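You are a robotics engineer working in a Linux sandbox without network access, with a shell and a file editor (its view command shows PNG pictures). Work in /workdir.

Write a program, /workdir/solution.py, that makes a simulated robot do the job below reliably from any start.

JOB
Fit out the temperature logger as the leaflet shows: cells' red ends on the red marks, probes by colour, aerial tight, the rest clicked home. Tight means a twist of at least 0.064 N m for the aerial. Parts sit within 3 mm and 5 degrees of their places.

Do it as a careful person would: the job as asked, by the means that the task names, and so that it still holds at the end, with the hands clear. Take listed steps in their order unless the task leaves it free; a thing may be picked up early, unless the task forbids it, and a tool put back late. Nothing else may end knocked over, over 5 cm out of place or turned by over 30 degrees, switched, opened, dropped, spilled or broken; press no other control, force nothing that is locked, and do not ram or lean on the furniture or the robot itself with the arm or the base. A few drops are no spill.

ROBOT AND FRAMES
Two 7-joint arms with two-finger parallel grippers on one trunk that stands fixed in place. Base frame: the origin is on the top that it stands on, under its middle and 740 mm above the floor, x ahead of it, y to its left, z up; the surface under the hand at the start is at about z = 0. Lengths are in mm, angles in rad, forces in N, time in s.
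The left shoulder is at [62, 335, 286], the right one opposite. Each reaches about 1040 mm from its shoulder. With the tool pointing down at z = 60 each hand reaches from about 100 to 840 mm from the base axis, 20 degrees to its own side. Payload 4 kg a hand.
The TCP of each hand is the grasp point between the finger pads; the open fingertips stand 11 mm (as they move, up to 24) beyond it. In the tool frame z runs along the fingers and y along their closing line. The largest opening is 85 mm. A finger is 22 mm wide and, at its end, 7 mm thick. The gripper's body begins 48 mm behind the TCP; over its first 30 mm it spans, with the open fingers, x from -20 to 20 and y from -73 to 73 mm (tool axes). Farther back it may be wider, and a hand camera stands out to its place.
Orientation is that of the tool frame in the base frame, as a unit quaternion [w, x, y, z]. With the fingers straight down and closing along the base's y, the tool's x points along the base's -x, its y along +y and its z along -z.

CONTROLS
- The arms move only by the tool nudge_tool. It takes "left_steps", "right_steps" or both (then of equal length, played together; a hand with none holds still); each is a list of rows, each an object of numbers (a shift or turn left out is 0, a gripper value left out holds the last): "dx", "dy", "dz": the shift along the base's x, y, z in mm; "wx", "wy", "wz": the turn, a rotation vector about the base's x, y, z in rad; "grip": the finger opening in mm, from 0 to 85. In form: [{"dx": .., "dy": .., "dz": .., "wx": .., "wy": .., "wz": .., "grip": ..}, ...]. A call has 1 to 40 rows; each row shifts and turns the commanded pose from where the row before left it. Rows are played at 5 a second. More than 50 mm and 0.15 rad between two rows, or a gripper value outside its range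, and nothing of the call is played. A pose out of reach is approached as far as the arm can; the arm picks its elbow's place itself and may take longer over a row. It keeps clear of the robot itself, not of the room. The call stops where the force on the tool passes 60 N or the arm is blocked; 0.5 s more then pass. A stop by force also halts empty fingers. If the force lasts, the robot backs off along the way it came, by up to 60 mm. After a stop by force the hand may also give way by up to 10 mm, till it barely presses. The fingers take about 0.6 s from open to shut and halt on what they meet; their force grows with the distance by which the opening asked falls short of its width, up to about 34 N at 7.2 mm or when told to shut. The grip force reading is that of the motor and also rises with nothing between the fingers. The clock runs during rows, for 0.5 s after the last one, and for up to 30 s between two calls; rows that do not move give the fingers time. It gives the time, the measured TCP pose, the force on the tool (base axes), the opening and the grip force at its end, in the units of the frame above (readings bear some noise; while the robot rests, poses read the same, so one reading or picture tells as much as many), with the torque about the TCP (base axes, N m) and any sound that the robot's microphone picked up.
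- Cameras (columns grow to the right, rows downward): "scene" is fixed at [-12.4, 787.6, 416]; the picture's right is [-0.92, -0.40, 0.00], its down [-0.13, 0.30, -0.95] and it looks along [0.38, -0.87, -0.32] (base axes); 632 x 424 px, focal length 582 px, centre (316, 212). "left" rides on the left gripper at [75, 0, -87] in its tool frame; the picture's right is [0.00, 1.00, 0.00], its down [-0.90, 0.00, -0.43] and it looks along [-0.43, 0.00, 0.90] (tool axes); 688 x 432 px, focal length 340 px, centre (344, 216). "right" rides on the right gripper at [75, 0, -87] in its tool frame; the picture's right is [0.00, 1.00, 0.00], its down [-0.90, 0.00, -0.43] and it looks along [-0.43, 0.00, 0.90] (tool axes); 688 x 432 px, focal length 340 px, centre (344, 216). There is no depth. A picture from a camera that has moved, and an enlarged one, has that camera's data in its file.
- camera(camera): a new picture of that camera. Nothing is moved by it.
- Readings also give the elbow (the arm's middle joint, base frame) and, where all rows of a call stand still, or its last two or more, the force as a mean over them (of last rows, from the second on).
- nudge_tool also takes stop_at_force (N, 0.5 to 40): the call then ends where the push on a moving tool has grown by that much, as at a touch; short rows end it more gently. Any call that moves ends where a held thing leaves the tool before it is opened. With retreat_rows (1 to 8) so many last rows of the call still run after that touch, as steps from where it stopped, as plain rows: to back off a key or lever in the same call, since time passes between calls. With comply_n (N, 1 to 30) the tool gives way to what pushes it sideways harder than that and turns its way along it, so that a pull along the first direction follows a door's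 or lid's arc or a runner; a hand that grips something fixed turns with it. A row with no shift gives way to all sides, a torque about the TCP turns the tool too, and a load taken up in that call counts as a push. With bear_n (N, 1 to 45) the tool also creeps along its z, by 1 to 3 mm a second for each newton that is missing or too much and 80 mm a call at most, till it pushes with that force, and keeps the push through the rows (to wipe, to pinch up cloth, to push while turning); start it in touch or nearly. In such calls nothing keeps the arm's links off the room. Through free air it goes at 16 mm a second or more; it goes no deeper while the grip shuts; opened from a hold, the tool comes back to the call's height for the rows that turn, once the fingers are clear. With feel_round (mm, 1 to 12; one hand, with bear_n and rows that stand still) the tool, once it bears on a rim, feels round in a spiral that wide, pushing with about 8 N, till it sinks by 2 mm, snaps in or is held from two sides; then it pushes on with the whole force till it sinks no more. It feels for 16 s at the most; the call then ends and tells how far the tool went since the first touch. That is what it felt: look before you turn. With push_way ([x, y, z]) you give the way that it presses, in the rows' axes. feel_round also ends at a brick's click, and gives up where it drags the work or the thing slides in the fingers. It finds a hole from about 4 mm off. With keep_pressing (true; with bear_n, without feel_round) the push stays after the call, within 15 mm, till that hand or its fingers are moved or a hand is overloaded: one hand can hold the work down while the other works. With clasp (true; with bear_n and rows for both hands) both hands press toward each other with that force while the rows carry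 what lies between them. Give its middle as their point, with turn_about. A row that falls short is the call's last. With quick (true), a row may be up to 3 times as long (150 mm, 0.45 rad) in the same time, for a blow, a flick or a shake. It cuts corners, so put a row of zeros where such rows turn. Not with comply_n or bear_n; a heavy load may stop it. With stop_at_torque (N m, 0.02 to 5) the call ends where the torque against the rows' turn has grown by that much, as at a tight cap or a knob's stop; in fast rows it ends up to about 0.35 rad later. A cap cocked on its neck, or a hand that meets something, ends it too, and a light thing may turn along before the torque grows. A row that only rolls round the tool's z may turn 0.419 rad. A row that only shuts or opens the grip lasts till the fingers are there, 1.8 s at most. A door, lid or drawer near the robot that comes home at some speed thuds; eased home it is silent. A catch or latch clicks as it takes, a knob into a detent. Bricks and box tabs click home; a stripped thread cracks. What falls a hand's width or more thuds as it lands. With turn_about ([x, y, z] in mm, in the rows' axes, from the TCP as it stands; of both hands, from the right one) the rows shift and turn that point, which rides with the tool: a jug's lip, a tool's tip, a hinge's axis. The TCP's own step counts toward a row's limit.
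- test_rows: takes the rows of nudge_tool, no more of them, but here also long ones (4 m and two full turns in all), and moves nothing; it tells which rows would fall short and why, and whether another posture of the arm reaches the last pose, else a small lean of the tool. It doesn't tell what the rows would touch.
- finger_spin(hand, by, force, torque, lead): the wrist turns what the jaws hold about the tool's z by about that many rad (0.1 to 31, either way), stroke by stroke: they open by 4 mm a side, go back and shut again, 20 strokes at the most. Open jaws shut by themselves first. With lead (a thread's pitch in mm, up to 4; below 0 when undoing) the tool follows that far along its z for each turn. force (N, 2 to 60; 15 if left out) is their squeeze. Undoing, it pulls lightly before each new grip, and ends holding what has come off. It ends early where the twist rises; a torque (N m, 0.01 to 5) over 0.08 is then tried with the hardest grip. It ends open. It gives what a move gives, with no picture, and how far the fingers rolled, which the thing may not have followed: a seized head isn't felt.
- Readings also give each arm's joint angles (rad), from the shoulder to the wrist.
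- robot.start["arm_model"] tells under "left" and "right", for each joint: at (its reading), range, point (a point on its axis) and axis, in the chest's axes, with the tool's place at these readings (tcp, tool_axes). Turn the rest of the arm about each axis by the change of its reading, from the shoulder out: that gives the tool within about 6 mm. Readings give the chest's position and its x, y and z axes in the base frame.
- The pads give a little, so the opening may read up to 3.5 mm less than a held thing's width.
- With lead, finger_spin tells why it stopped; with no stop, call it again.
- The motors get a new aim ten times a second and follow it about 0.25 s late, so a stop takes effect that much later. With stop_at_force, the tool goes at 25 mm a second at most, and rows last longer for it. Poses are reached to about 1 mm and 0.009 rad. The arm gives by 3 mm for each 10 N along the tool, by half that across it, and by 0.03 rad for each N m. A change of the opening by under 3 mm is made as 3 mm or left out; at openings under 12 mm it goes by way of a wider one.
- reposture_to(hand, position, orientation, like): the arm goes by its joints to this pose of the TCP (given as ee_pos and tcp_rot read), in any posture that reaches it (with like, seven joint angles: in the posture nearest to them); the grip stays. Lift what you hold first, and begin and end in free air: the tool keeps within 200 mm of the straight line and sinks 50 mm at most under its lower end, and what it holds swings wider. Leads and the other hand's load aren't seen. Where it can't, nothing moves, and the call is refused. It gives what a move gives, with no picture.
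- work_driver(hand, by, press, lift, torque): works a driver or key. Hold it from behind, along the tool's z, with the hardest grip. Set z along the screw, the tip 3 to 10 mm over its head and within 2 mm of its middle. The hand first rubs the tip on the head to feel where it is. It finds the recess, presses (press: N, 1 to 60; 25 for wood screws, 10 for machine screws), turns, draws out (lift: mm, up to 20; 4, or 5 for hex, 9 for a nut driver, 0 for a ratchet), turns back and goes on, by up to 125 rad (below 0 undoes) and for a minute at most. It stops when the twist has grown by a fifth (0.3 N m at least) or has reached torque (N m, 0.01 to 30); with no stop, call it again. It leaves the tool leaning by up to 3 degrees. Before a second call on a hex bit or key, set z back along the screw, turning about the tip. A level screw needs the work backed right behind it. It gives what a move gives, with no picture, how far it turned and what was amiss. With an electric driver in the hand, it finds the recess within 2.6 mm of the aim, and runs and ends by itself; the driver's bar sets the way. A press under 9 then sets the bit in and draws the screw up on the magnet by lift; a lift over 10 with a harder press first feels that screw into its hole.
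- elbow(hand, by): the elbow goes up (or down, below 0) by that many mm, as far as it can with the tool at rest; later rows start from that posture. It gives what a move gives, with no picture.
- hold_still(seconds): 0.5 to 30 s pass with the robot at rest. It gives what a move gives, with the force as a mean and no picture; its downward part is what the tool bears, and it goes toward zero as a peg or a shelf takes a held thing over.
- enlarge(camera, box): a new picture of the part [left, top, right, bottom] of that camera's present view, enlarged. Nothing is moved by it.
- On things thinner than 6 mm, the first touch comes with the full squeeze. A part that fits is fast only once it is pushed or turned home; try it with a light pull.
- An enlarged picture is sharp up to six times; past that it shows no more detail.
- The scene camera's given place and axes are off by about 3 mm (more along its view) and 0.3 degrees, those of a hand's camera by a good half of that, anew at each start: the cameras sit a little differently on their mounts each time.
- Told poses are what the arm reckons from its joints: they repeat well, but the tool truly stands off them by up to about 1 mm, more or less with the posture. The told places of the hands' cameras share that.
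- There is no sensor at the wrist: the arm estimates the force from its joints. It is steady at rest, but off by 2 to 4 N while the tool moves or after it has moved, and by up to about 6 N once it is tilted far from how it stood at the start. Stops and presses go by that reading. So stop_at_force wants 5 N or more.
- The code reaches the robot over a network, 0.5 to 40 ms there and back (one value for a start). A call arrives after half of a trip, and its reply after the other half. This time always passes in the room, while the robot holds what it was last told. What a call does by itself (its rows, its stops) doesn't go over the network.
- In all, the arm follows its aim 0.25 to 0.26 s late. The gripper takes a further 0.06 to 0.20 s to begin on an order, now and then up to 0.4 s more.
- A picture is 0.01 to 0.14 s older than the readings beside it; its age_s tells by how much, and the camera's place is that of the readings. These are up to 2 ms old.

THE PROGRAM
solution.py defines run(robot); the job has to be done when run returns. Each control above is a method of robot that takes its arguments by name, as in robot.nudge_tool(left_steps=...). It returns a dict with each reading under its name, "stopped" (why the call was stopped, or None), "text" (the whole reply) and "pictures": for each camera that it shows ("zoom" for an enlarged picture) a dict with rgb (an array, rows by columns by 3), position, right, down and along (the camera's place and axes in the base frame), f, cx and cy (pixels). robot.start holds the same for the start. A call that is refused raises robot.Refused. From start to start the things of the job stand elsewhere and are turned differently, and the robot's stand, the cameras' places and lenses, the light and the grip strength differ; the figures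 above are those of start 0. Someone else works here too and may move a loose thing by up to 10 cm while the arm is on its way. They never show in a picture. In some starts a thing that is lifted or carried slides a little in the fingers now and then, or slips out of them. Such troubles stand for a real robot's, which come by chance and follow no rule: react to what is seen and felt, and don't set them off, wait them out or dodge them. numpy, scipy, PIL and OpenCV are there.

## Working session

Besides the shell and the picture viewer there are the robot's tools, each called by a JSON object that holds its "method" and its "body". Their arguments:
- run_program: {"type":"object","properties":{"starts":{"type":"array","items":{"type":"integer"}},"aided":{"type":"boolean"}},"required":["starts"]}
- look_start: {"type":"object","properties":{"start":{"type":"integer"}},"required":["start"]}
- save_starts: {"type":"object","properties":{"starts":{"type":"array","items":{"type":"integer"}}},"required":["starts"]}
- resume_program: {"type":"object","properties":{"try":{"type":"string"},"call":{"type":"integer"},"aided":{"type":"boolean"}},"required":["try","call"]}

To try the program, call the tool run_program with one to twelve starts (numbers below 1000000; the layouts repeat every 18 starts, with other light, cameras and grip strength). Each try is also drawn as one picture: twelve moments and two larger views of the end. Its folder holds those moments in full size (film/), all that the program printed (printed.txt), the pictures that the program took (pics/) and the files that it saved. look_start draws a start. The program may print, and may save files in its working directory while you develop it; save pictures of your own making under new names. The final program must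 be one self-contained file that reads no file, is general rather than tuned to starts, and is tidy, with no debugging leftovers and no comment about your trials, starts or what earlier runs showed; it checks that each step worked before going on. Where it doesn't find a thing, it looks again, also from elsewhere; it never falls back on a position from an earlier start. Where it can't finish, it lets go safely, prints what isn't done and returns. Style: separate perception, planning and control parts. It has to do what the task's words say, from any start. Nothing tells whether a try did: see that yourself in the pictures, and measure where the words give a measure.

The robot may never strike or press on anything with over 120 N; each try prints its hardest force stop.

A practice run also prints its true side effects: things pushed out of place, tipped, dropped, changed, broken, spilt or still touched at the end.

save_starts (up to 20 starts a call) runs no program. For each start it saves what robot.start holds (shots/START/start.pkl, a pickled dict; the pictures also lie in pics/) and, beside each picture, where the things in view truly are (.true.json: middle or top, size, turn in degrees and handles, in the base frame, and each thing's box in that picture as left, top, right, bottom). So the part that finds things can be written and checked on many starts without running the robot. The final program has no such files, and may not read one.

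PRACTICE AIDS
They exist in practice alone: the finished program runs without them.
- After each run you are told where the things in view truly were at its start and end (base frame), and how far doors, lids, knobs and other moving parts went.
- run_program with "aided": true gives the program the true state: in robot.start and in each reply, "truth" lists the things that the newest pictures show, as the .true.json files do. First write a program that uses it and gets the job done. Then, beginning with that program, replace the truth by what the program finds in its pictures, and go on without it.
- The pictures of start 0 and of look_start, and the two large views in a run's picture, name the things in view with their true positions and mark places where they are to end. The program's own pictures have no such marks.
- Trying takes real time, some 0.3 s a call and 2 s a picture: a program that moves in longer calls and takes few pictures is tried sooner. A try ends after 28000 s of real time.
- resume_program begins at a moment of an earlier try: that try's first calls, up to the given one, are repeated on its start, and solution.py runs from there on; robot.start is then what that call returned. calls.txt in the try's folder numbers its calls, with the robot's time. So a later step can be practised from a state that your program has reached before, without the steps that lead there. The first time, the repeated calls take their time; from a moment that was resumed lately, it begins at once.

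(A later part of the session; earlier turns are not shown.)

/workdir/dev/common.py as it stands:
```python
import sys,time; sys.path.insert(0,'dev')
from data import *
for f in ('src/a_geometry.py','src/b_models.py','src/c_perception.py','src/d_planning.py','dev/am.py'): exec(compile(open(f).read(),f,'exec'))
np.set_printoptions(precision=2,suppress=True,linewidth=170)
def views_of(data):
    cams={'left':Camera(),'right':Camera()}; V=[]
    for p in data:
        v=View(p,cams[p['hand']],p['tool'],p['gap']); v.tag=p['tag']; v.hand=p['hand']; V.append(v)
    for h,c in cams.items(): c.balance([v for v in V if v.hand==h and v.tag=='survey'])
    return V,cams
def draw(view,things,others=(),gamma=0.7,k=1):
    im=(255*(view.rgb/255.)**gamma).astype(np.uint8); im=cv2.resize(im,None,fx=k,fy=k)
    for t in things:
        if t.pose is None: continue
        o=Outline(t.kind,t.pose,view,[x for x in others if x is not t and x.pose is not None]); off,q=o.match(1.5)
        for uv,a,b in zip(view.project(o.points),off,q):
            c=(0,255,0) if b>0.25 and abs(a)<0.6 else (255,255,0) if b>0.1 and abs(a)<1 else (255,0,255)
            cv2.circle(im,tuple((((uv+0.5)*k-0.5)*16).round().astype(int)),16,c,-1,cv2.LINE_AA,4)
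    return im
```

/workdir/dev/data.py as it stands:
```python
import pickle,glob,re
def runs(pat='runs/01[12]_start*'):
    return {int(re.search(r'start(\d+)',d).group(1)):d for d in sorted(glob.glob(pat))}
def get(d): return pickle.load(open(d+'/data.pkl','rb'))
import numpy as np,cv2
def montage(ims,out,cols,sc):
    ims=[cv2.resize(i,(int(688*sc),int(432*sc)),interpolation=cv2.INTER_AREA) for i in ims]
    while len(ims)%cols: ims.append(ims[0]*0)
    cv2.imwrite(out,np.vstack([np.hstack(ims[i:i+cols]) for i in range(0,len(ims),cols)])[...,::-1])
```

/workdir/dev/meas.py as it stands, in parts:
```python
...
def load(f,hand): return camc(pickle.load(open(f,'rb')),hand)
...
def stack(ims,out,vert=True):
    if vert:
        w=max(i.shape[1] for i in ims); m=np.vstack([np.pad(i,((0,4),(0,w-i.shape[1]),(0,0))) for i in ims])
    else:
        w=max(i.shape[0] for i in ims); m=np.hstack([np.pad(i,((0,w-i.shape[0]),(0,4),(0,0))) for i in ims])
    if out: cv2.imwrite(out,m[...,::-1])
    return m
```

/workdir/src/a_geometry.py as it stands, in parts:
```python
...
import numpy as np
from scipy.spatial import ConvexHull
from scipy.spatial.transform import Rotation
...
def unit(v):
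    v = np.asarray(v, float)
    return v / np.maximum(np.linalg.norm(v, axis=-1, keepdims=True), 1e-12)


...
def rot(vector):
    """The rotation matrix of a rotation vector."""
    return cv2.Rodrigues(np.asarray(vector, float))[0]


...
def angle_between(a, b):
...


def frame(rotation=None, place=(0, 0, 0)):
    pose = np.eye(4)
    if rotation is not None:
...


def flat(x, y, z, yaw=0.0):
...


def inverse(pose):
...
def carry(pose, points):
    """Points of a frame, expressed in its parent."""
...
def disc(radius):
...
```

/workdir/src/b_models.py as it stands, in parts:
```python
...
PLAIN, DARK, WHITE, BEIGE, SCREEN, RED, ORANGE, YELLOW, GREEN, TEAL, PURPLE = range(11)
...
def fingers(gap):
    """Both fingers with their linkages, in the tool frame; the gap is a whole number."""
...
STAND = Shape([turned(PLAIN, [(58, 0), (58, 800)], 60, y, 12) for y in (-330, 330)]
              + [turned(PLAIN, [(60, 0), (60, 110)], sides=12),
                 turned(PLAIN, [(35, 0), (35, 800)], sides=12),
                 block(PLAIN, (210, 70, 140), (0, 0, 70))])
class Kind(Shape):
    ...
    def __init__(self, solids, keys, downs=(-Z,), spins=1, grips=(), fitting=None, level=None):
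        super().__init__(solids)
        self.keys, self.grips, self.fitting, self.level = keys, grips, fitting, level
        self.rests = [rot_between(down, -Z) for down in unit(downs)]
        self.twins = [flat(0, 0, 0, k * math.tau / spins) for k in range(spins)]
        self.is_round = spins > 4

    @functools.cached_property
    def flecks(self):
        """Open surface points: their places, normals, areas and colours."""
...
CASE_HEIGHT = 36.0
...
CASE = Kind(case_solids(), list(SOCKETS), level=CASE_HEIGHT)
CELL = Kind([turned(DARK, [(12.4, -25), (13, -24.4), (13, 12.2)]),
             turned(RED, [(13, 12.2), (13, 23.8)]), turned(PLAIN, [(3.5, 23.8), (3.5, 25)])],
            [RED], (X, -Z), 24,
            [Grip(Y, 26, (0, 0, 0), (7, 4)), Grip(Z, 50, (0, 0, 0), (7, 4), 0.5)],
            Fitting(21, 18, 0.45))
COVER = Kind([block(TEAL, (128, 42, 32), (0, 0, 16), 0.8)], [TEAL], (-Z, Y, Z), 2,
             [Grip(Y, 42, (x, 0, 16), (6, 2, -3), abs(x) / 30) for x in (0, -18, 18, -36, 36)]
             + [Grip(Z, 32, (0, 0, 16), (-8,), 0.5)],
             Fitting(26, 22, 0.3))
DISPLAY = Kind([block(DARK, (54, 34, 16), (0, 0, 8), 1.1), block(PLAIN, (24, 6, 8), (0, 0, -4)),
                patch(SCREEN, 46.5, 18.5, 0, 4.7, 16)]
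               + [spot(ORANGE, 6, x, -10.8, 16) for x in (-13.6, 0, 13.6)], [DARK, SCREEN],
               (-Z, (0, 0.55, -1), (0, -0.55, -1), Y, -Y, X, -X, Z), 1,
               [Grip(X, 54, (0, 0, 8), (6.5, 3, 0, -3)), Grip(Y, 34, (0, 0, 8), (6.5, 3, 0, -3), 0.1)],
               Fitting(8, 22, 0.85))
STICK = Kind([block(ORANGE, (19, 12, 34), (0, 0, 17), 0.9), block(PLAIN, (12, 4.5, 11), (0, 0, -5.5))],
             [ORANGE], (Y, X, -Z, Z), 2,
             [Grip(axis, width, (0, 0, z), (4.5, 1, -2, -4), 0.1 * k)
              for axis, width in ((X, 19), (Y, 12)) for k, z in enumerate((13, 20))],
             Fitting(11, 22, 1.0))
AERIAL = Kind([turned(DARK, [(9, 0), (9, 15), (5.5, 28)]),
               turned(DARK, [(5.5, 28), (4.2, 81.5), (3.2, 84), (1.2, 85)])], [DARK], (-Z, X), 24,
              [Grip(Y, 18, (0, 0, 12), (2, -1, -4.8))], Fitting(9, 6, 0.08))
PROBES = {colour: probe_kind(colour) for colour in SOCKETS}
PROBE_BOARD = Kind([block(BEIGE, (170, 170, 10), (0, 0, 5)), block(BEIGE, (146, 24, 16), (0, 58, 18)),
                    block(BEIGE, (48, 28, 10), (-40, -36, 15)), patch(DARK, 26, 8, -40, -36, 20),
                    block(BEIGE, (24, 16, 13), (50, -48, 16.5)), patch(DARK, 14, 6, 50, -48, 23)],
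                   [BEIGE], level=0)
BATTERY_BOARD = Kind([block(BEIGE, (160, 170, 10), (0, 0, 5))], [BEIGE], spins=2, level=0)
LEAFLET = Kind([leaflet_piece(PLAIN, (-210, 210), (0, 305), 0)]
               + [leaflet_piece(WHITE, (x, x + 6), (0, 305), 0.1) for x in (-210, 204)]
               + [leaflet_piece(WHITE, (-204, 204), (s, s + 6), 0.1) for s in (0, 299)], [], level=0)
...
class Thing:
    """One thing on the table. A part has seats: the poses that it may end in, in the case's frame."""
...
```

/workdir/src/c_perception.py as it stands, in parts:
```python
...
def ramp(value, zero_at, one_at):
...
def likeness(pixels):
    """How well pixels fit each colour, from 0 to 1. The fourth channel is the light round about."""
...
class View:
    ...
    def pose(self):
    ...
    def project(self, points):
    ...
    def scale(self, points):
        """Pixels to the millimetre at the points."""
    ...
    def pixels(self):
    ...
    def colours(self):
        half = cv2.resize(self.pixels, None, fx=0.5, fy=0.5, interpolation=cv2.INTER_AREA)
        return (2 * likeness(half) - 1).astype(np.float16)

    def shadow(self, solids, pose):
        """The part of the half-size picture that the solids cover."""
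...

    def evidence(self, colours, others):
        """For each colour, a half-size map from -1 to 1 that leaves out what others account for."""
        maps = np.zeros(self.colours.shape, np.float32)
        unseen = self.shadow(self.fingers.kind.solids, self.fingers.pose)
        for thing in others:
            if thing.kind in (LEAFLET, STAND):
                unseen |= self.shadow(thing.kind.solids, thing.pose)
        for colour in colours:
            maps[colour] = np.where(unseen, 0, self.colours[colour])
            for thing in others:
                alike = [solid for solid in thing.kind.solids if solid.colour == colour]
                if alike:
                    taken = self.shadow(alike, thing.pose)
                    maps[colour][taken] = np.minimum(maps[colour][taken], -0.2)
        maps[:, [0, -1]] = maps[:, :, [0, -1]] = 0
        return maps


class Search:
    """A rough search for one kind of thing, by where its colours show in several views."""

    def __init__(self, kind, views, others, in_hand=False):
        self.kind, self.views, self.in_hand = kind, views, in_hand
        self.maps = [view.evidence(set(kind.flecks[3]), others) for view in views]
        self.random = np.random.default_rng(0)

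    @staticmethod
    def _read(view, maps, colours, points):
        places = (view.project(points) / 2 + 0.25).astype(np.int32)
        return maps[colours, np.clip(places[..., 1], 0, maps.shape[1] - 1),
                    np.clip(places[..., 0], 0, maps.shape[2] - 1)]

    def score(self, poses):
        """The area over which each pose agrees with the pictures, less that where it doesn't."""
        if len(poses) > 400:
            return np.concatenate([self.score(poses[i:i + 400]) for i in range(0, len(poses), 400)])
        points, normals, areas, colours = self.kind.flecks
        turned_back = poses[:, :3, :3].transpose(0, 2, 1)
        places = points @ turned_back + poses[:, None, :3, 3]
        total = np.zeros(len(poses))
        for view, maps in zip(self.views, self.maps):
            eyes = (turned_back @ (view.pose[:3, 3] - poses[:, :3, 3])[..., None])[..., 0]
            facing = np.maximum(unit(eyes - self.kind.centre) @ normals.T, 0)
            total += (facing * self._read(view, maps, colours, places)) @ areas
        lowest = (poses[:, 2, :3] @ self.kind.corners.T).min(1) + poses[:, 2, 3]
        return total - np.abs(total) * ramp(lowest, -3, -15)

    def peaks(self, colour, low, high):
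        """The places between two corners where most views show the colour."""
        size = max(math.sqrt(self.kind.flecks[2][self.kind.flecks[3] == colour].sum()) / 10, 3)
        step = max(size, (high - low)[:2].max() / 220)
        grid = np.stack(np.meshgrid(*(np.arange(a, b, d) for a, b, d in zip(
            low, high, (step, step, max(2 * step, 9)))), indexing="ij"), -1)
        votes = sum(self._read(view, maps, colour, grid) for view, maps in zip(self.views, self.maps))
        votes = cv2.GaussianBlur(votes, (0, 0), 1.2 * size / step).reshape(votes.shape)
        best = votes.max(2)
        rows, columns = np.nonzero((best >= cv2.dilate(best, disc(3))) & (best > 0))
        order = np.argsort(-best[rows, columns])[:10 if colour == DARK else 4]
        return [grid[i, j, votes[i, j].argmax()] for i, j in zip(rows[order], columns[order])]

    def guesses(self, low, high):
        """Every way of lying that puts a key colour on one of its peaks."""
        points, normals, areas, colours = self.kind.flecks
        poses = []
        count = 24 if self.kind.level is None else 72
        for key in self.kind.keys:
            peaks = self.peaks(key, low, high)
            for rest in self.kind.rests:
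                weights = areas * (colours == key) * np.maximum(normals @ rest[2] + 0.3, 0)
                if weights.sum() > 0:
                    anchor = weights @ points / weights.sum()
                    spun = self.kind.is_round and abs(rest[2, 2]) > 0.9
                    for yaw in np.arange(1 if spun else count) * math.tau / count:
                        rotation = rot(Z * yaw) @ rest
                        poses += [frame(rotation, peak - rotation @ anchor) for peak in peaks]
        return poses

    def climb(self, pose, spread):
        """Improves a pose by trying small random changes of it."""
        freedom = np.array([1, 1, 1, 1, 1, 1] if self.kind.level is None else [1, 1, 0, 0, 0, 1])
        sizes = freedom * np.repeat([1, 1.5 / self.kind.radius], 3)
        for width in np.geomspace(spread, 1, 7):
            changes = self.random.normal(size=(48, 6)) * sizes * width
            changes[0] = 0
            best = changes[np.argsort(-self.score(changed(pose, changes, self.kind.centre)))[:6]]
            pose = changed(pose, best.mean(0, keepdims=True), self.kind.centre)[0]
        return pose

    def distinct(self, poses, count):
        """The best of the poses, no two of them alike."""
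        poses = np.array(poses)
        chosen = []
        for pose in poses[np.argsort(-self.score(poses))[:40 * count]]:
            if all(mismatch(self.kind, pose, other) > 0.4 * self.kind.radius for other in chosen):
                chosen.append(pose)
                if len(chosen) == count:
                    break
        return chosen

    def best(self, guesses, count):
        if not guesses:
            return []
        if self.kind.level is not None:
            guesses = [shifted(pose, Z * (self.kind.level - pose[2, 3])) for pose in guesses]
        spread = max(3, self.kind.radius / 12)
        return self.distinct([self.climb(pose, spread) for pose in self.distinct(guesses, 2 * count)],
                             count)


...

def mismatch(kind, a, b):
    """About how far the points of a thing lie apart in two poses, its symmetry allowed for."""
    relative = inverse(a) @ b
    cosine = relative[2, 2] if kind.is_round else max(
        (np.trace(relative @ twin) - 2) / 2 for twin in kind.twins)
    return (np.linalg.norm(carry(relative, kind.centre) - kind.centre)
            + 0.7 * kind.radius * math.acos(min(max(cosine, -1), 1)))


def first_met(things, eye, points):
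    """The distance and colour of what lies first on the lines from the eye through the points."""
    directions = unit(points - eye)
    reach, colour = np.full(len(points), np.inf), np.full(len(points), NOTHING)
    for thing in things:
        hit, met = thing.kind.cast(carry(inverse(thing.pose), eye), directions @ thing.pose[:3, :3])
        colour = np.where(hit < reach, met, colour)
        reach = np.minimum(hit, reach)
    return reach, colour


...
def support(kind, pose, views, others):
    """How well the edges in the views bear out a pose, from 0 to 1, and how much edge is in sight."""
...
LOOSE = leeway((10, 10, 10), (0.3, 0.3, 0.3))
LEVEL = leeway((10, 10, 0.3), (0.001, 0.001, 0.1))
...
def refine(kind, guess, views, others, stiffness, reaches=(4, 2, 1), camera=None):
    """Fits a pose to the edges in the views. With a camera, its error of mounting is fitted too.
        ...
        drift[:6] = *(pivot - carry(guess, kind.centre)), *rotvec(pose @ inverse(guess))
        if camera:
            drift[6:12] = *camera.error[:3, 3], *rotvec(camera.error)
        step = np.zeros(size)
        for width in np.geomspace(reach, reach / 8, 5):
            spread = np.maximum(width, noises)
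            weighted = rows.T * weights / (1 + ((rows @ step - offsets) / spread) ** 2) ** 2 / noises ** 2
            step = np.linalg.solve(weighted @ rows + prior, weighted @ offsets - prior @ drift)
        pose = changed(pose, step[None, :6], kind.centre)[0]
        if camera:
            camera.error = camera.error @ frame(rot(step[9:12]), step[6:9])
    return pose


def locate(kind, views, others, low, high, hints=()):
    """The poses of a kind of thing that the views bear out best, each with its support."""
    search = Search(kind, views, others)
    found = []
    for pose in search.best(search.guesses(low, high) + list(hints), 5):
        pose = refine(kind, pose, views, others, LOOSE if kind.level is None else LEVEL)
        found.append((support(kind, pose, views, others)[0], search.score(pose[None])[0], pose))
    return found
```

View /workdir/view/a.png

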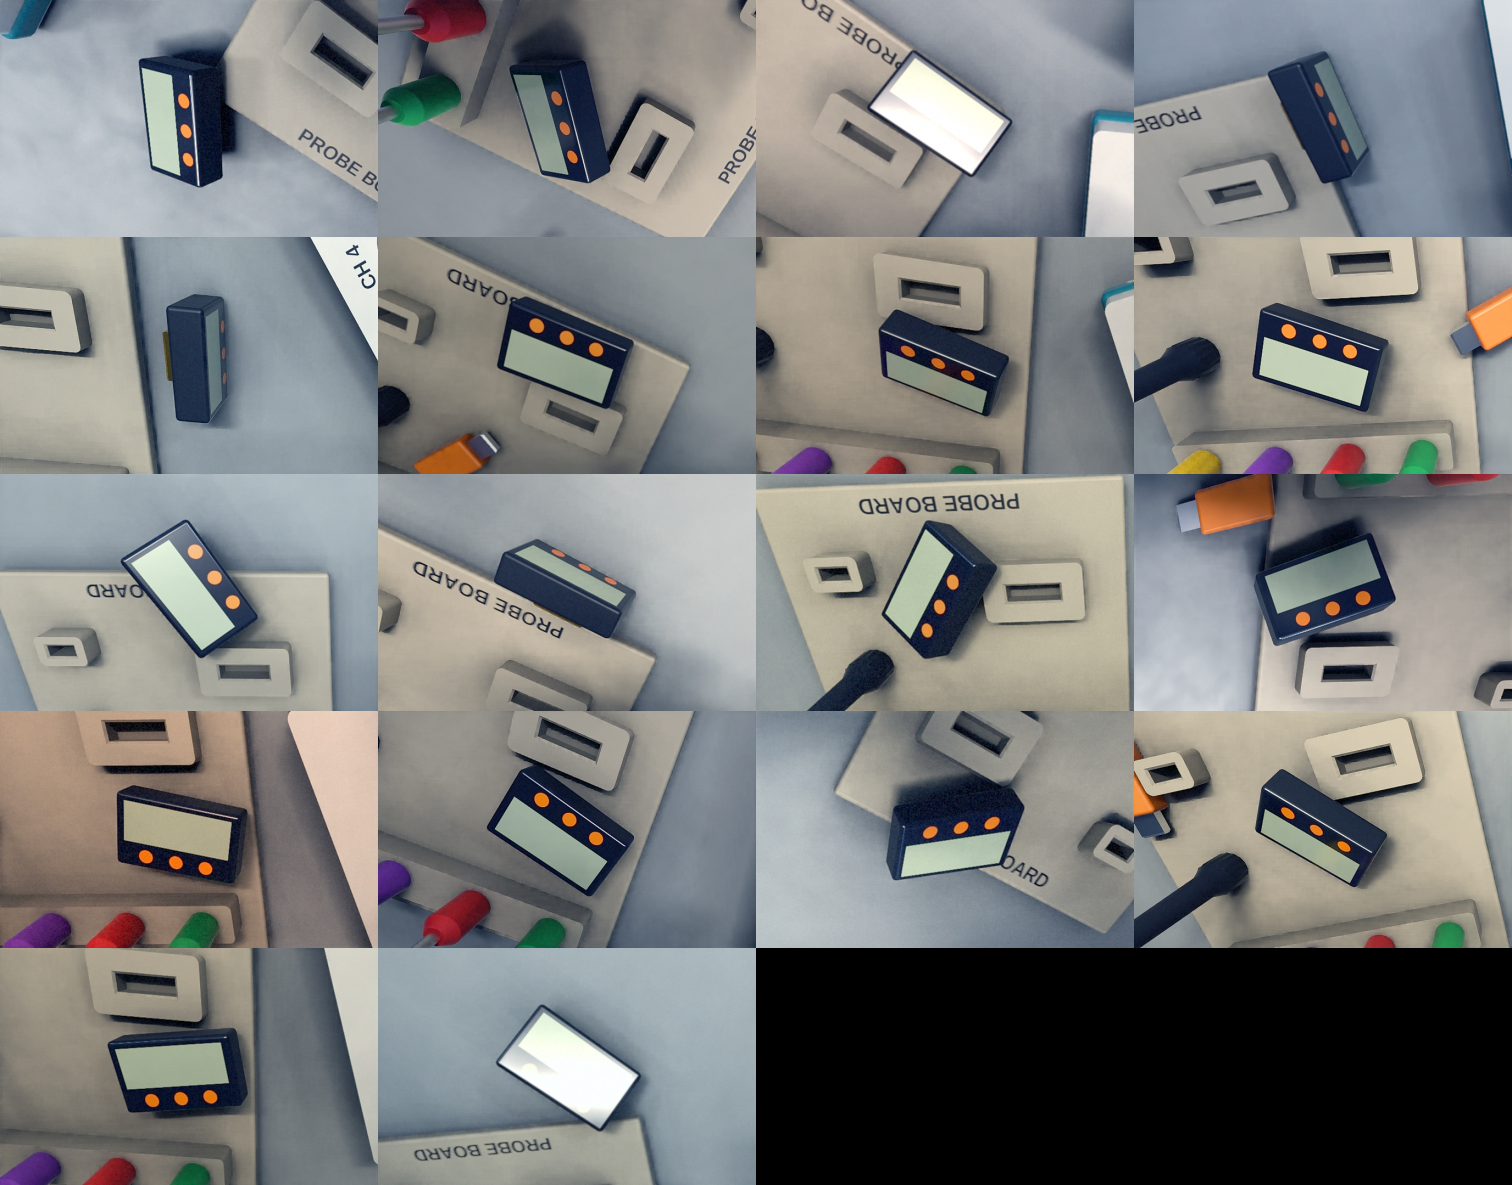

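```bash
cd /workdir && cat >> dev/common.py <<'EOF'
import os
def prepared(s):
    """views with calibrated cameras, and fixed things from the truth"""
    data,T=get(runs()[s]); V,cams=views_of(data); f=f'dev/cache/cal{s}.pkl'
    t=T['logger case']; P=flat(*t['centre'][:2],CASE_HEIGHT,math.radians(t['yaw']))
    if not os.path.exists(f):
        os.makedirs('dev/cache',exist_ok=True); out={}
        for h in cams:
            C=[v for v in V if v.tag=='case' and v.hand==h]
            out[h]=(refine(CASE,P,C,[],LEVEL,(5,3,2,1,1),cams[h]),cams[h].error)
        pickle.dump(out,open(f,'wb'))
    out=pickle.load(open(f,'rb'))
    for h in cams: cams[h].error=out[h][1]
    fixed=[Thing('stand',STAND,np.eye(4)),Thing('logger case',CASE,out['right'][0])]
    for n,k in (('logger leaflet',LEAFLET),('probe board',PROBE_BOARD),('battery board',BATTERY_BOARD)):
        if n in T: fixed.append(Thing(n,k,flat(*T[n]['centre'][:2],0,math.radians(T[n]['yaw']))))
    return V,cams,T,fixed
KINDS={'lithium cell':CELL,'lithium cell2':CELL,'battery cover':COVER,'display module':DISPLAY,'memory stick':STICK,'aerial':AERIAL,'purple probe':PROBES[PURPLE],'green probe':PROBES[GREEN]}
def starts(): return [s for s in runs() if not [a for a in sys.argv[1:] if a.isdigit()] or str(s) in sys.argv[1:]]
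def crop(view,im,centre,radius,size=300):
    uv=view.project(centre); r=radius*view.scale(centre); k=size/(2*r)
    return cv2.warpAffine(im,np.array([[k,0,size/2-k*uv[0]],[0,k,size/2-k*uv[1]]]),(size,size))
def sheet(ims,out,cols):
    ims=list(ims)
    while len(ims)%cols: ims.append(ims[0]*0)
    cv2.imwrite(out,np.vstack([np.hstack(ims[i:i+cols]) for i in range(0,len(ims),cols)])[...,::-1])
EOF
cat > dev/t9.py <<'EOF'
exec(open('dev/common.py').read())
name=sys.argv[1]; kind=KINDS[name]; ims=[]; poses={}
for s in starts():
    V,cams,T,fixed=prepared(s)
    C=[v for v in V if v.tag==name]
    if name not in T or not C: continue
    c=np.array(T[name]['centre'],float); t0=time.time()
    f=locate(kind,C,fixed,np.array([c[0]-90,c[1]-90,4]),np.array([c[0]+90,c[1]+90,70]))
    f.sort(key=lambda x:-x[0]*max(x[1],0)**.5); th=Thing(name,kind,f[0][2]); poses[s]=th.pose
    print(s,'%.1fs'%(time.time()-t0),(th.middle-c).round(1),'tilt',round(math.degrees(angle_between(Z,th.pose[:3,2]))),T[name]['tilt'],'low %.1f'%carry(th.pose,kind.corners)[:,2].min(),' '.join('%.2f/%d/%d'%(a,b,mismatch(kind,p,th.pose)) for a,b,p in f[:4]))
    ims+=[crop(v,draw(v,[th],fixed,0.6),th.middle,kind.radius*1.3,250) for v in C]
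sheet(ims,'view/a.png',6); pickle.dump(poses,open(f'dev/cache/{name}.pkl','wb'))
EOF
python3 dev/t9.py 'display module'
```

```text
18 0.5s [ 0.5 -0.2 -1.1] tilt 29 29 low -1.1 0.66/3084/0 0.36/1398/82 0.20/621/89 0.22/132/59
19 0.5s [ 0.6  0.8 -0.8] tilt 29 29 low 9.2 0.73/3442/0 0.72/3418/0 0.68/3227/0 0.42/2370/82
20 0.6s [12.1 77.2 -2.7] tilt 70 29 low 2.2 0.26/742/0 0.19/824/75 0.16/513/80 0.09/363/86
21 0.6s [ 7.3  0.7 -0.5] tilt 90 90 low -0.8 0.32/1816/0 0.39/1248/81 0.37/1122/78 0.26/1859/75
22 0.7s [ 7.7 -1.1 -1. ] tilt 90 90 low -1.1 0.36/1914/0 0.29/1343/74 0.24/1261/81 0.15/343/157
23 0.5s [ 0.7 -0.7 -1.4] tilt 1 0 low 8.5 0.76/3579/0 0.35/2421/76 0.29/797/37 0.14/181/58
24 0.6s [-0.3 -0.2 -1.8] tilt 28 29 low 8.2 0.74/3298/0 0.40/2148/81 0.36/204/62 0.20/638/36
25 0.6s [ 0.2 -0.4 -1. ] tilt 1 0 low 8.9 0.72/3539/0 0.72/3539/0 0.45/2462/81 0.45/2462/81
26 0.6s [-0.1  1.9 -0.8] tilt 29 29 low 9.3 0.69/3059/0 0.42/2056/82 0.39/1864/81 0.36/1661/7
27 0.4s [66.5 60.3 -4.8] tilt 175 90 low -1.5 0.02/85/0 0.00/43/75 0.24/0/150 0.11/0/166
28 0.5s [-1.2  0.1 -1.1] tilt 28 29 low 8.9 0.75/3736/0 0.75/3713/0 0.47/1944/82 0.20/266/57
29 0.4s [ 0.2  0.7 -1.4] tilt 28 29 low 8.5 0.68/3519/0 0.64/3603/0 0.57/3014/3 0.44/2983/81
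30 0.5s [-0.3  0.2 -0.2] tilt 0 0 low 9.7 0.75/3633/0 0.75/3581/0 0.48/1890/82 0.23/2231/75
31 0.4s [ 0.5 -0.9 -0.6] tilt 1 0 low 9.3 0.76/3636/0 0.76/3636/0 0.48/2370/82 0.35/2406/77
32 0.4s [ 6.1 -4.4 -5.2] tilt 169 29 low 0.4 0.17/1917/0 0.23/849/26 0.16/1458/75 0.18/1125/22
33 0.4s [-0.2  0.  -1.7] tilt 29 29 low 8.3 0.79/3467/0 0.32/2300/78 0.26/1585/31 0.34/670/87
34 0.5s [ 0.4 -0.1 -0.4] tilt 0 0 low 9.6 0.71/3573/0 0.71/3573/0 0.50/2252/81 0.40/2274/80
35 0.4s [12.1 -6.2 -5.4] tilt 104 29 low -12.6 0.22/44/0 0.10/-92/64 0.22/0/76 0.17/-67/75
```

View /workdir/view/a.png

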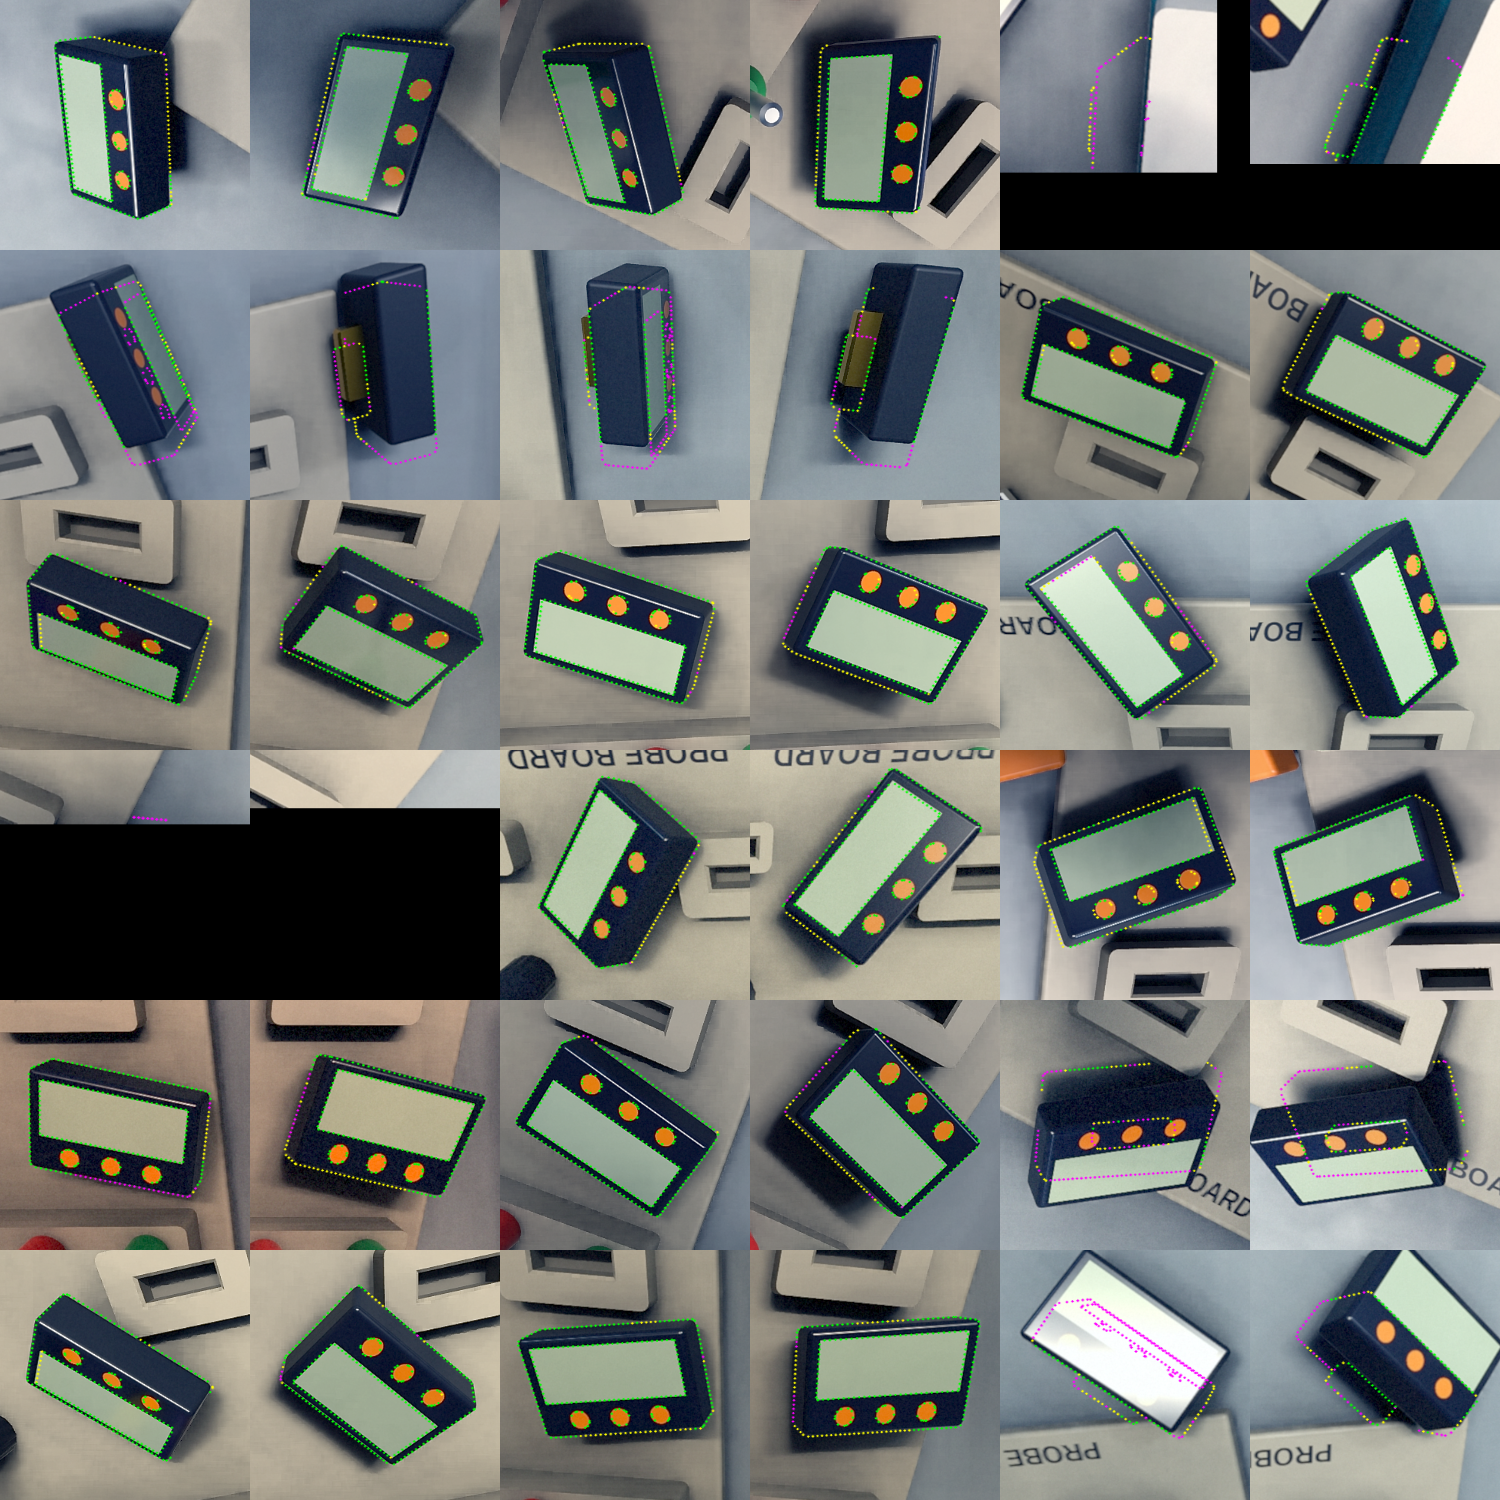

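```bash
cd /workdir && cat > dev/t10.py <<'EOF'
exec(open('dev/common.py').read())
name=sys.argv[1]; ims=[]
for s in starts():
    V,cams,T,fixed=prepared(s)
    for v in [v for v in V if v.tag==name]:
        c=(v.colours.astype(np.float32)+1)/2
        ims+=[cv2.resize(np.clip(v.pixels[...,:3],0,255).astype(np.uint8),None,fx=.5,fy=.5),(255*np.dstack([c[DARK],c[SCREEN],c[ORANGE]])).astype(np.uint8)]
sheet(ims,'view/a.png',4)
EOF
python3 dev/t10.py 'display module' 20 21 27 32 35
```

```text
(no output)
```

View /workdir/view/a.png

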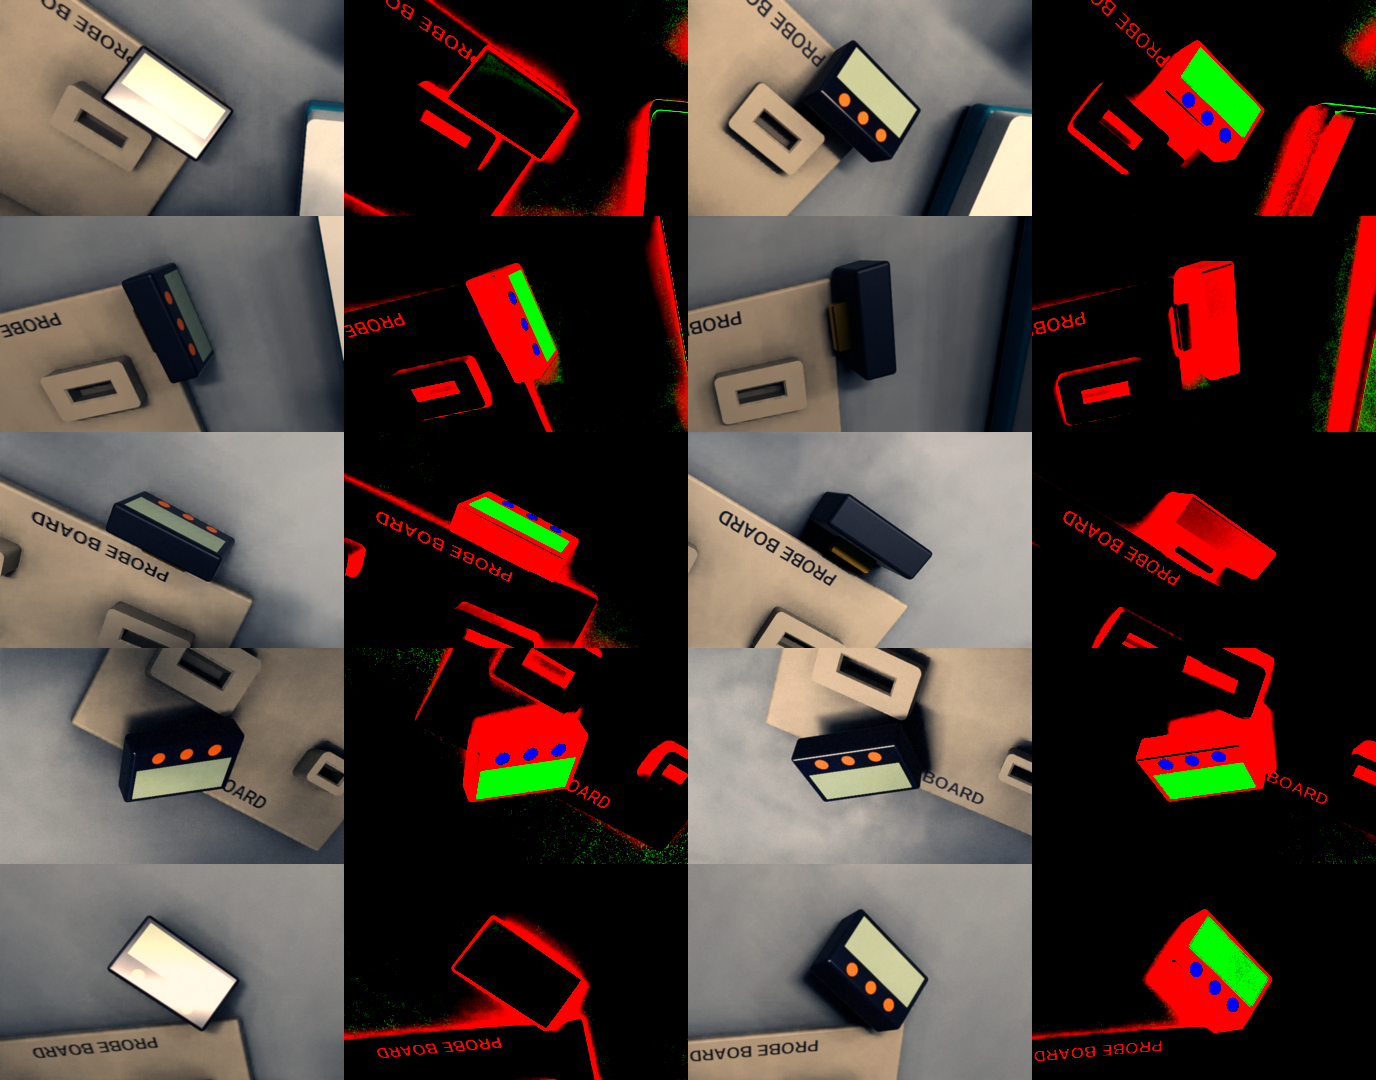

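```bash
cd /workdir && cat > dev/t11.py <<'EOF'
exec(open('dev/common.py').read())
name=sys.argv[1]; kind=KINDS[name]; ims=[]
for s in starts():
    V,cams,T,fixed=prepared(s); C=[v for v in V if v.tag==name]; c=np.array(T[name]['centre'],float)
    S=Search(kind,C,fixed); lo,hi=np.array([c[0]-90,c[1]-90,4]),np.array([c[0]+90,c[1]+90,70])
    for k in kind.keys: print(s,k,*[(p-c).round() for p in S.peaks(k,lo,hi)])
    for m in S.maps: ims.append((127*(1+np.dstack([m[DARK],m[SCREEN],m[ORANGE]]))).astype(np.uint8))
sheet(ims,'view/a.png',4)
EOF
python3 dev/t11.py 'display module' 27 32 21 20
```

```text
20 1 [11. 83. -4.] [ 11.  18. -18.] [-76.  62.  -4.] [-61. -61.  40.]
20 4 [-12.   3.  -9.]
21 1 [18.  4.  1.] [-18.  83.   1.] [-54.  83. -13.] [62. 54. 45.]
21 4
27 1 [  4. -18. -13.] [ 69.  62. -13.]
27 4
32 1 [ 11. -11. -18.] [ 62. -83.  40.] [83. -3. 40.]
32 4 [-15.  -9. -18.]
```

View /workdir/view/a.png

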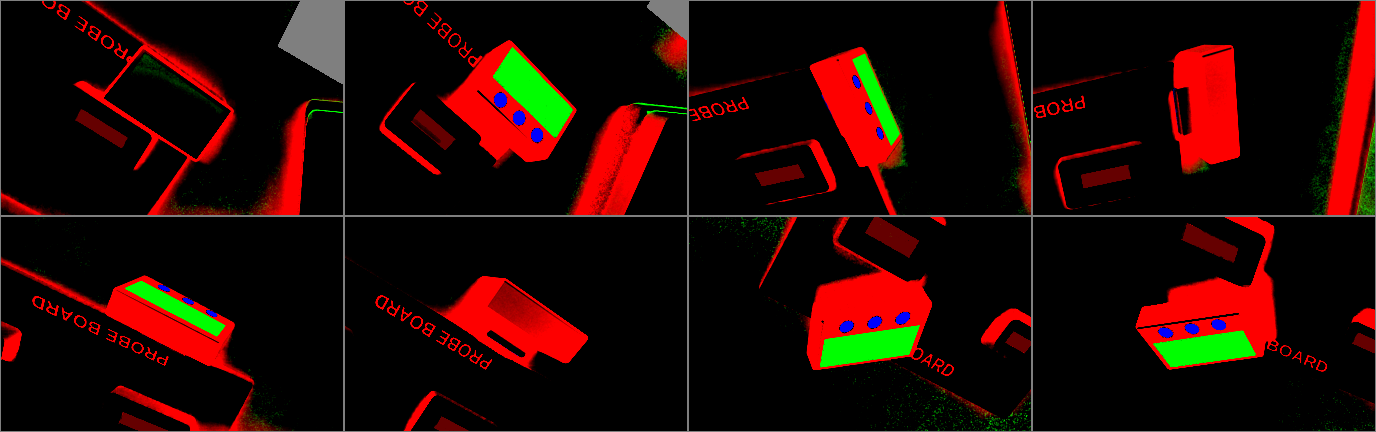

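```bash
cd /workdir && python3 - <<'EOF'
s=open('src/c_perception.py').read()
a=s.index('class Search:'); b=s.index('def mismatch')
s=s[:a]+'''class Search:
    """A rough search for one kind of thing, by where its colours show in several views."""

    def __init__(self, kind, views, others):
        self.kind, self.views = kind, views
        self.palette, self.codes = np.unique(kind.flecks[3], return_inverse=True)
        self.maps = [view.evidence(self.palette, others) for view in views]
        self.random = np.random.default_rng(0)

    @staticmethod
    def _cells(view, maps, points):
        places = (view.project(points) / 2 + 0.25).astype(np.int32)
        return np.clip(places[..., 1], 0, maps.shape[1] - 1), np.clip(places[..., 0], 0, maps.shape[2] - 1)

    def score(self, poses):
        """The area over which each pose agrees with the pictures, less that where it doesn't."""
        if len(poses) > 300:
            return np.concatenate([self.score(poses[i:i + 300]) for i in range(0, len(poses), 300)])
        points, normals, areas, _ = self.kind.flecks
        turned_back = poses[:, :3, :3].transpose(0, 2, 1)
        places = points @ turned_back + poses[:, None, :3, 3]
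        total = np.zeros(len(poses))
        for view, maps in zip(self.views, self.maps):
            eyes = (turned_back @ (view.pose[:3, 3] - poses[:, :3, 3])[..., None])[..., 0]
            facing = np.maximum(unit(eyes - self.kind.centre) @ normals.T, 0)
            total += (facing * maps[(self.codes, *self._cells(view, maps, places))]) @ areas
        return total - np.abs(total) * ramp(self._lowest(poses), -3, -15)

    def _lowest(self, poses):
        return (poses[:, 2, :3] @ self.kind.corners.T).min(1) + poses[:, 2, 3]

    def peaks(self, low, high):
        """The places between two corners where the key colours stand out in most views."""
        keys = np.isin(self.palette, self.kind.keys)
        step = max(self.kind.grain / 2, (high - low)[:2].max() / 250)
        grid = np.stack(np.meshgrid(*(np.arange(a, b, d) for a, b, d in zip(
            low, high, (step, step, 9))), indexing="ij"), -1)
        votes = sum(maps[keys].max(0)[self._cells(view, maps, grid)]
                    for view, maps in zip(self.views, self.maps))
        near, far = (gaussian_filter(votes, (size / step, size / step, 0.7), mode="nearest")
                     for size in (self.kind.grain, 3 * self.kind.grain))
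        votes = near - 0.6 * np.maximum(far, -0.5 * len(self.views))
        best = votes.max(2)
        rows, columns = np.nonzero((best >= cv2.dilate(best, disc(3))) & (best > 0))
        order = np.argsort(-best[rows, columns])[:12 if DARK in self.kind.keys else 4]
        return [grid[i, j, votes[i, j].argmax()] for i, j in zip(rows[order], columns[order])]

    def guesses(self, places):
        """Every way of lying that puts the key colours on one of the places."""
        points, normals, areas, colours = self.kind.flecks
        poses = []
        for rest in self.kind.rests:
            weights = areas * np.isin(colours, self.kind.keys) * np.maximum(normals @ rest[2] + 0.5, 0)
            anchor = weights @ points / weights.sum()
            count = 1 if self.kind.is_round and abs(rest[2, 2]) > 0.9 else 24 if self.kind.level is None else 72
            for yaw in np.arange(count) * math.tau / count:
                rotation = rot(Z * yaw) @ rest
                poses += [frame(rotation, place - rotation @ anchor) for place in places]
        return poses

    def climb(self, poses, widths, tries):
        """Improves poses by trying small random changes of them."""
        freedom = np.array([1, 1, 1, 1, 1, 1] if self.kind.level is None else [1, 1, 0, 0, 0, 1])
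        sizes = freedom * np.repeat([1, 1 / self.kind.radius], 3) * max(1, self.kind.radius / 60)
        for width in widths:
            changes = self.random.normal(size=(len(poses), tries, 6)) * sizes * width
            changes[:, 0] = 0
            trials = changed(np.repeat(poses, tries, 0), changes.reshape(-1, 6), self.kind.centre)
            order = np.argsort(-self.score(trials).reshape(-1, tries))[:, :tries // 8, None]
            poses = changed(poses, np.take_along_axis(changes, order, 1).mean(1), self.kind.centre)
        return poses

    def distinct(self, poses, count):
        """The best of the poses, no two of them alike."""
        poses, chosen = poses[np.argsort(-self.score(poses))], []
        while len(poses) and len(chosen) < count:
            chosen.append(poses[0])
            poses = poses[mismatch(self.kind, poses[0], poses) > 0.35 * self.kind.radius]
        return np.array(chosen)

    def best(self, guesses, count):
        poses = np.array(guesses)
        if self.kind.level is None:
            poses[:, 2, 3] -= np.minimum(self._lowest(poses), 0)
        else:
            poses[:, 2, 3] = self.kind.level
        for share, widths, tries in ((8, (6, 4), 24), (2, (4, 3, 2, 1.5, 1), 40)):
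            poses = self.climb(self.distinct(poses, share * count), widths, tries)
        return self.distinct(poses, count)


def changed(poses, changes, pivot):
    """Each pose after its change: a shift, and a turn about a point of its own frame."""
    after = poses.copy()
    after[:, :3, :3] = Rotation.from_rotvec(changes[:, 3:]).as_matrix() @ poses[:, :3, :3]
    after[:, :3, 3] += changes[:, :3] + (poses - after)[:, :3, :3] @ pivot
    return after


'''+s[b:]
a=s.index('def mismatch'); b=s.index('def first_met')
s=s[:a]+'''def mismatch(kind, pose, others):
    """About how far the points of a thing lie apart in two poses, its symmetry allowed for."""
    relative = inverse(pose) @ others
    cosine = relative[..., 2, 2] if kind.is_round else np.max(
        [np.trace(relative @ twin, axis1=-2, axis2=-1) / 2 - 1 for twin in kind.twins], axis=0)
    apart = relative[..., :3, :] @ np.append(kind.centre, 1) - kind.centre
    return np.linalg.norm(apart, axis=-1) + 0.7 * kind.radius * np.arccos(np.clip(cosine, -1, 1))


'''+s[b:]
s=s.replace("pose = changed(pose, step[None, :6], kind.centre)[0]","pose = changed(pose[None], step[None, :6], kind.centre)[0]")
a=s.index('    def evidence'); b=s.index('class Search')
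s=s[:a]+'''    def evidence(self, palette, others):
        """For each colour, a half-size map from -1 to 1 that leaves out what others account for."""
        unseen = self.shadow(self.fingers.kind.solids, self.fingers.pose)
        for thing in others:
            if thing.kind in (LEAFLET, STAND):
                unseen |= self.shadow(thing.kind.solids, thing.pose)
        maps = np.where(unseen, 0, self.colours[palette]).astype(np.float32)
        for colour, shown in zip(palette, maps):
            for thing in others:
                alike = [solid for solid in thing.kind.solids if solid.colour == colour]
                if alike:
                    taken = self.shadow(alike, thing.pose)
                    shown[taken] = np.minimum(shown[taken], -0.2)
            if colour == DARK:
                np.minimum(shown, 0.5, out=shown)
        maps[:, [0, -1]] = maps[:, :, [0, -1]] = 0
        return maps


'''+s[b:]
s=s.replace('''        return (2 * likeness(half) - 1).astype(np.float16)''','''        glare = ramp(half[..., :3].min(2), 190, 230)
        return np.maximum(2 * likeness(half) - 1, 0.8 * glare - 1).astype(np.float16)''')
a=s.index('def locate')
s=s[:a]+'''def locate(kind, views, others, low, high, hints=()):
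    """The poses of a kind of thing that the views bear out best, each with its support."""
    search = Search(kind, views, others)
    guesses = list(hints) + (search.guesses(search.peaks(low, high)) if kind.keys else [])
    found = []
    for pose in search.best(guesses, 5) if guesses else ():
        pose = refine(kind, pose, views, others, LOOSE if kind.level is None else LEVEL, (6, 3, 1.5, 1))
        found.append((support(kind, pose, views, others)[0], search.score(pose[None])[0], pose))
    return found
'''
open('src/c_perception.py','w').write(s)
s=open('src/a_geometry.py').read()
s=s.replace("from scipy.spatial import ConvexHull","from scipy.ndimage import gaussian_filter\nfrom scipy.spatial import ConvexHull")
open('src/a_geometry.py','w').write(s)
s=open('src/b_models.py').read()
s=s.replace('''        self.is_round = spins > 4
''','''        self.is_round = spins > 4
        self.grain = max([np.median(np.ptp(solid.corners, axis=0)) / 3 for solid in solids
                          if solid.colour in keys], default=0)
''')
s=s.replace("[DARK, SCREEN],","[DARK, SCREEN, ORANGE],")
open('src/b_models.py','w').write(s)
EOF
python3 dev/t9.py 'display module'
```

```text
18 0.4s [ 0.5 -0.2 -1.1] tilt 29 29 low -1.1 0.66/2138/0 0.05/8/159 0.23/-110/153 0.06/-86/158
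19 0.7s [ 0.6  0.8 -0.8] tilt 29 29 low 9.2 0.73/2394/0 0.72/2394/0 0.72/2390/0 0.34/1491/79
20 0.6s [25.5 82.5 -1.8] tilt 70 29 low 0.6 0.24/138/0 0.12/235/75 0.09/214/46 0.10/77/151
21 0.5s [ 1.2 -1.  -1.1] tilt 90 90 low -1.2 0.55/1405/0 0.37/895/74 0.00/0/138 0.00/0/127
22 0.6s [-0.3 -0.3 -1.2] tilt 90 90 low -1.3 0.60/1259/0 0.43/845/74 0.17/41/154 0.08/41/161
23 0.7s [ 0.7 -0.7 -1.4] tilt 1 0 low 8.5 0.76/2534/0 0.76/2506/0 0.35/1495/76 0.27/88/189
24 0.6s [-0.3 -0.2 -1.8] tilt 28 29 low 8.2 0.74/2179/0 0.35/1261/78 0.10/26/167 0.27/-125/168
25 0.9s [ 0.2 -0.4 -1. ] tilt 1 0 low 8.9 0.72/2525/0 0.72/2525/0 0.72/2520/0 0.45/1632/81
26 0.8s [-0.1  1.9 -0.8] tilt 29 29 low 9.3 0.69/2085/0 0.42/1294/82 0.31/771/78 0.25/701/83
27 0.7s [-0.5  0.1 -1.3] tilt 90 90 low -1.3 0.71/1304/0 0.38/926/74 0.32/388/77 0.27/290/69
28 0.8s [-1.2  0.1 -1.1] tilt 28 29 low 8.9 0.75/2655/0 0.75/2655/0 0.30/1277/77 0.35/219/121
29 0.8s [ 0.2  0.7 -1.4] tilt 28 29 low 8.5 0.68/2468/0 0.68/2468/0 0.44/1963/81 0.38/1884/16
30 0.6s [-0.3  0.2 -0.2] tilt 0 0 low 9.8 0.75/2546/0 0.23/1371/75 0.00/60/133 0.00/32/138
31 0.9s [ 0.5 -0.9 -0.6] tilt 1 0 low 9.3 0.76/2572/0 0.76/2572/0 0.76/2570/0 0.48/1531/82
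32 0.6s [-0.  -1.6 -1.2] tilt 28 29 low 8.7 0.73/2321/0 0.62/2054/2 0.44/61/122 0.18/64/154
33 0.6s [-0.2  0.  -1.7] tilt 29 29 low 8.3 0.79/2317/0 0.79/2317/0 0.35/1232/78 0.00/0/169
34 0.8s [ 0.4 -0.1 -0.4] tilt 0 0 low 9.6 0.71/2540/0 0.71/2540/0 0.71/2540/0 0.50/1493/81
35 0.5s [-77.6  47.9  17.4] tilt 81 29 low 2.0 0.00/0/0 0.00/0/183 0.00/0/230 0.00/0/34
```

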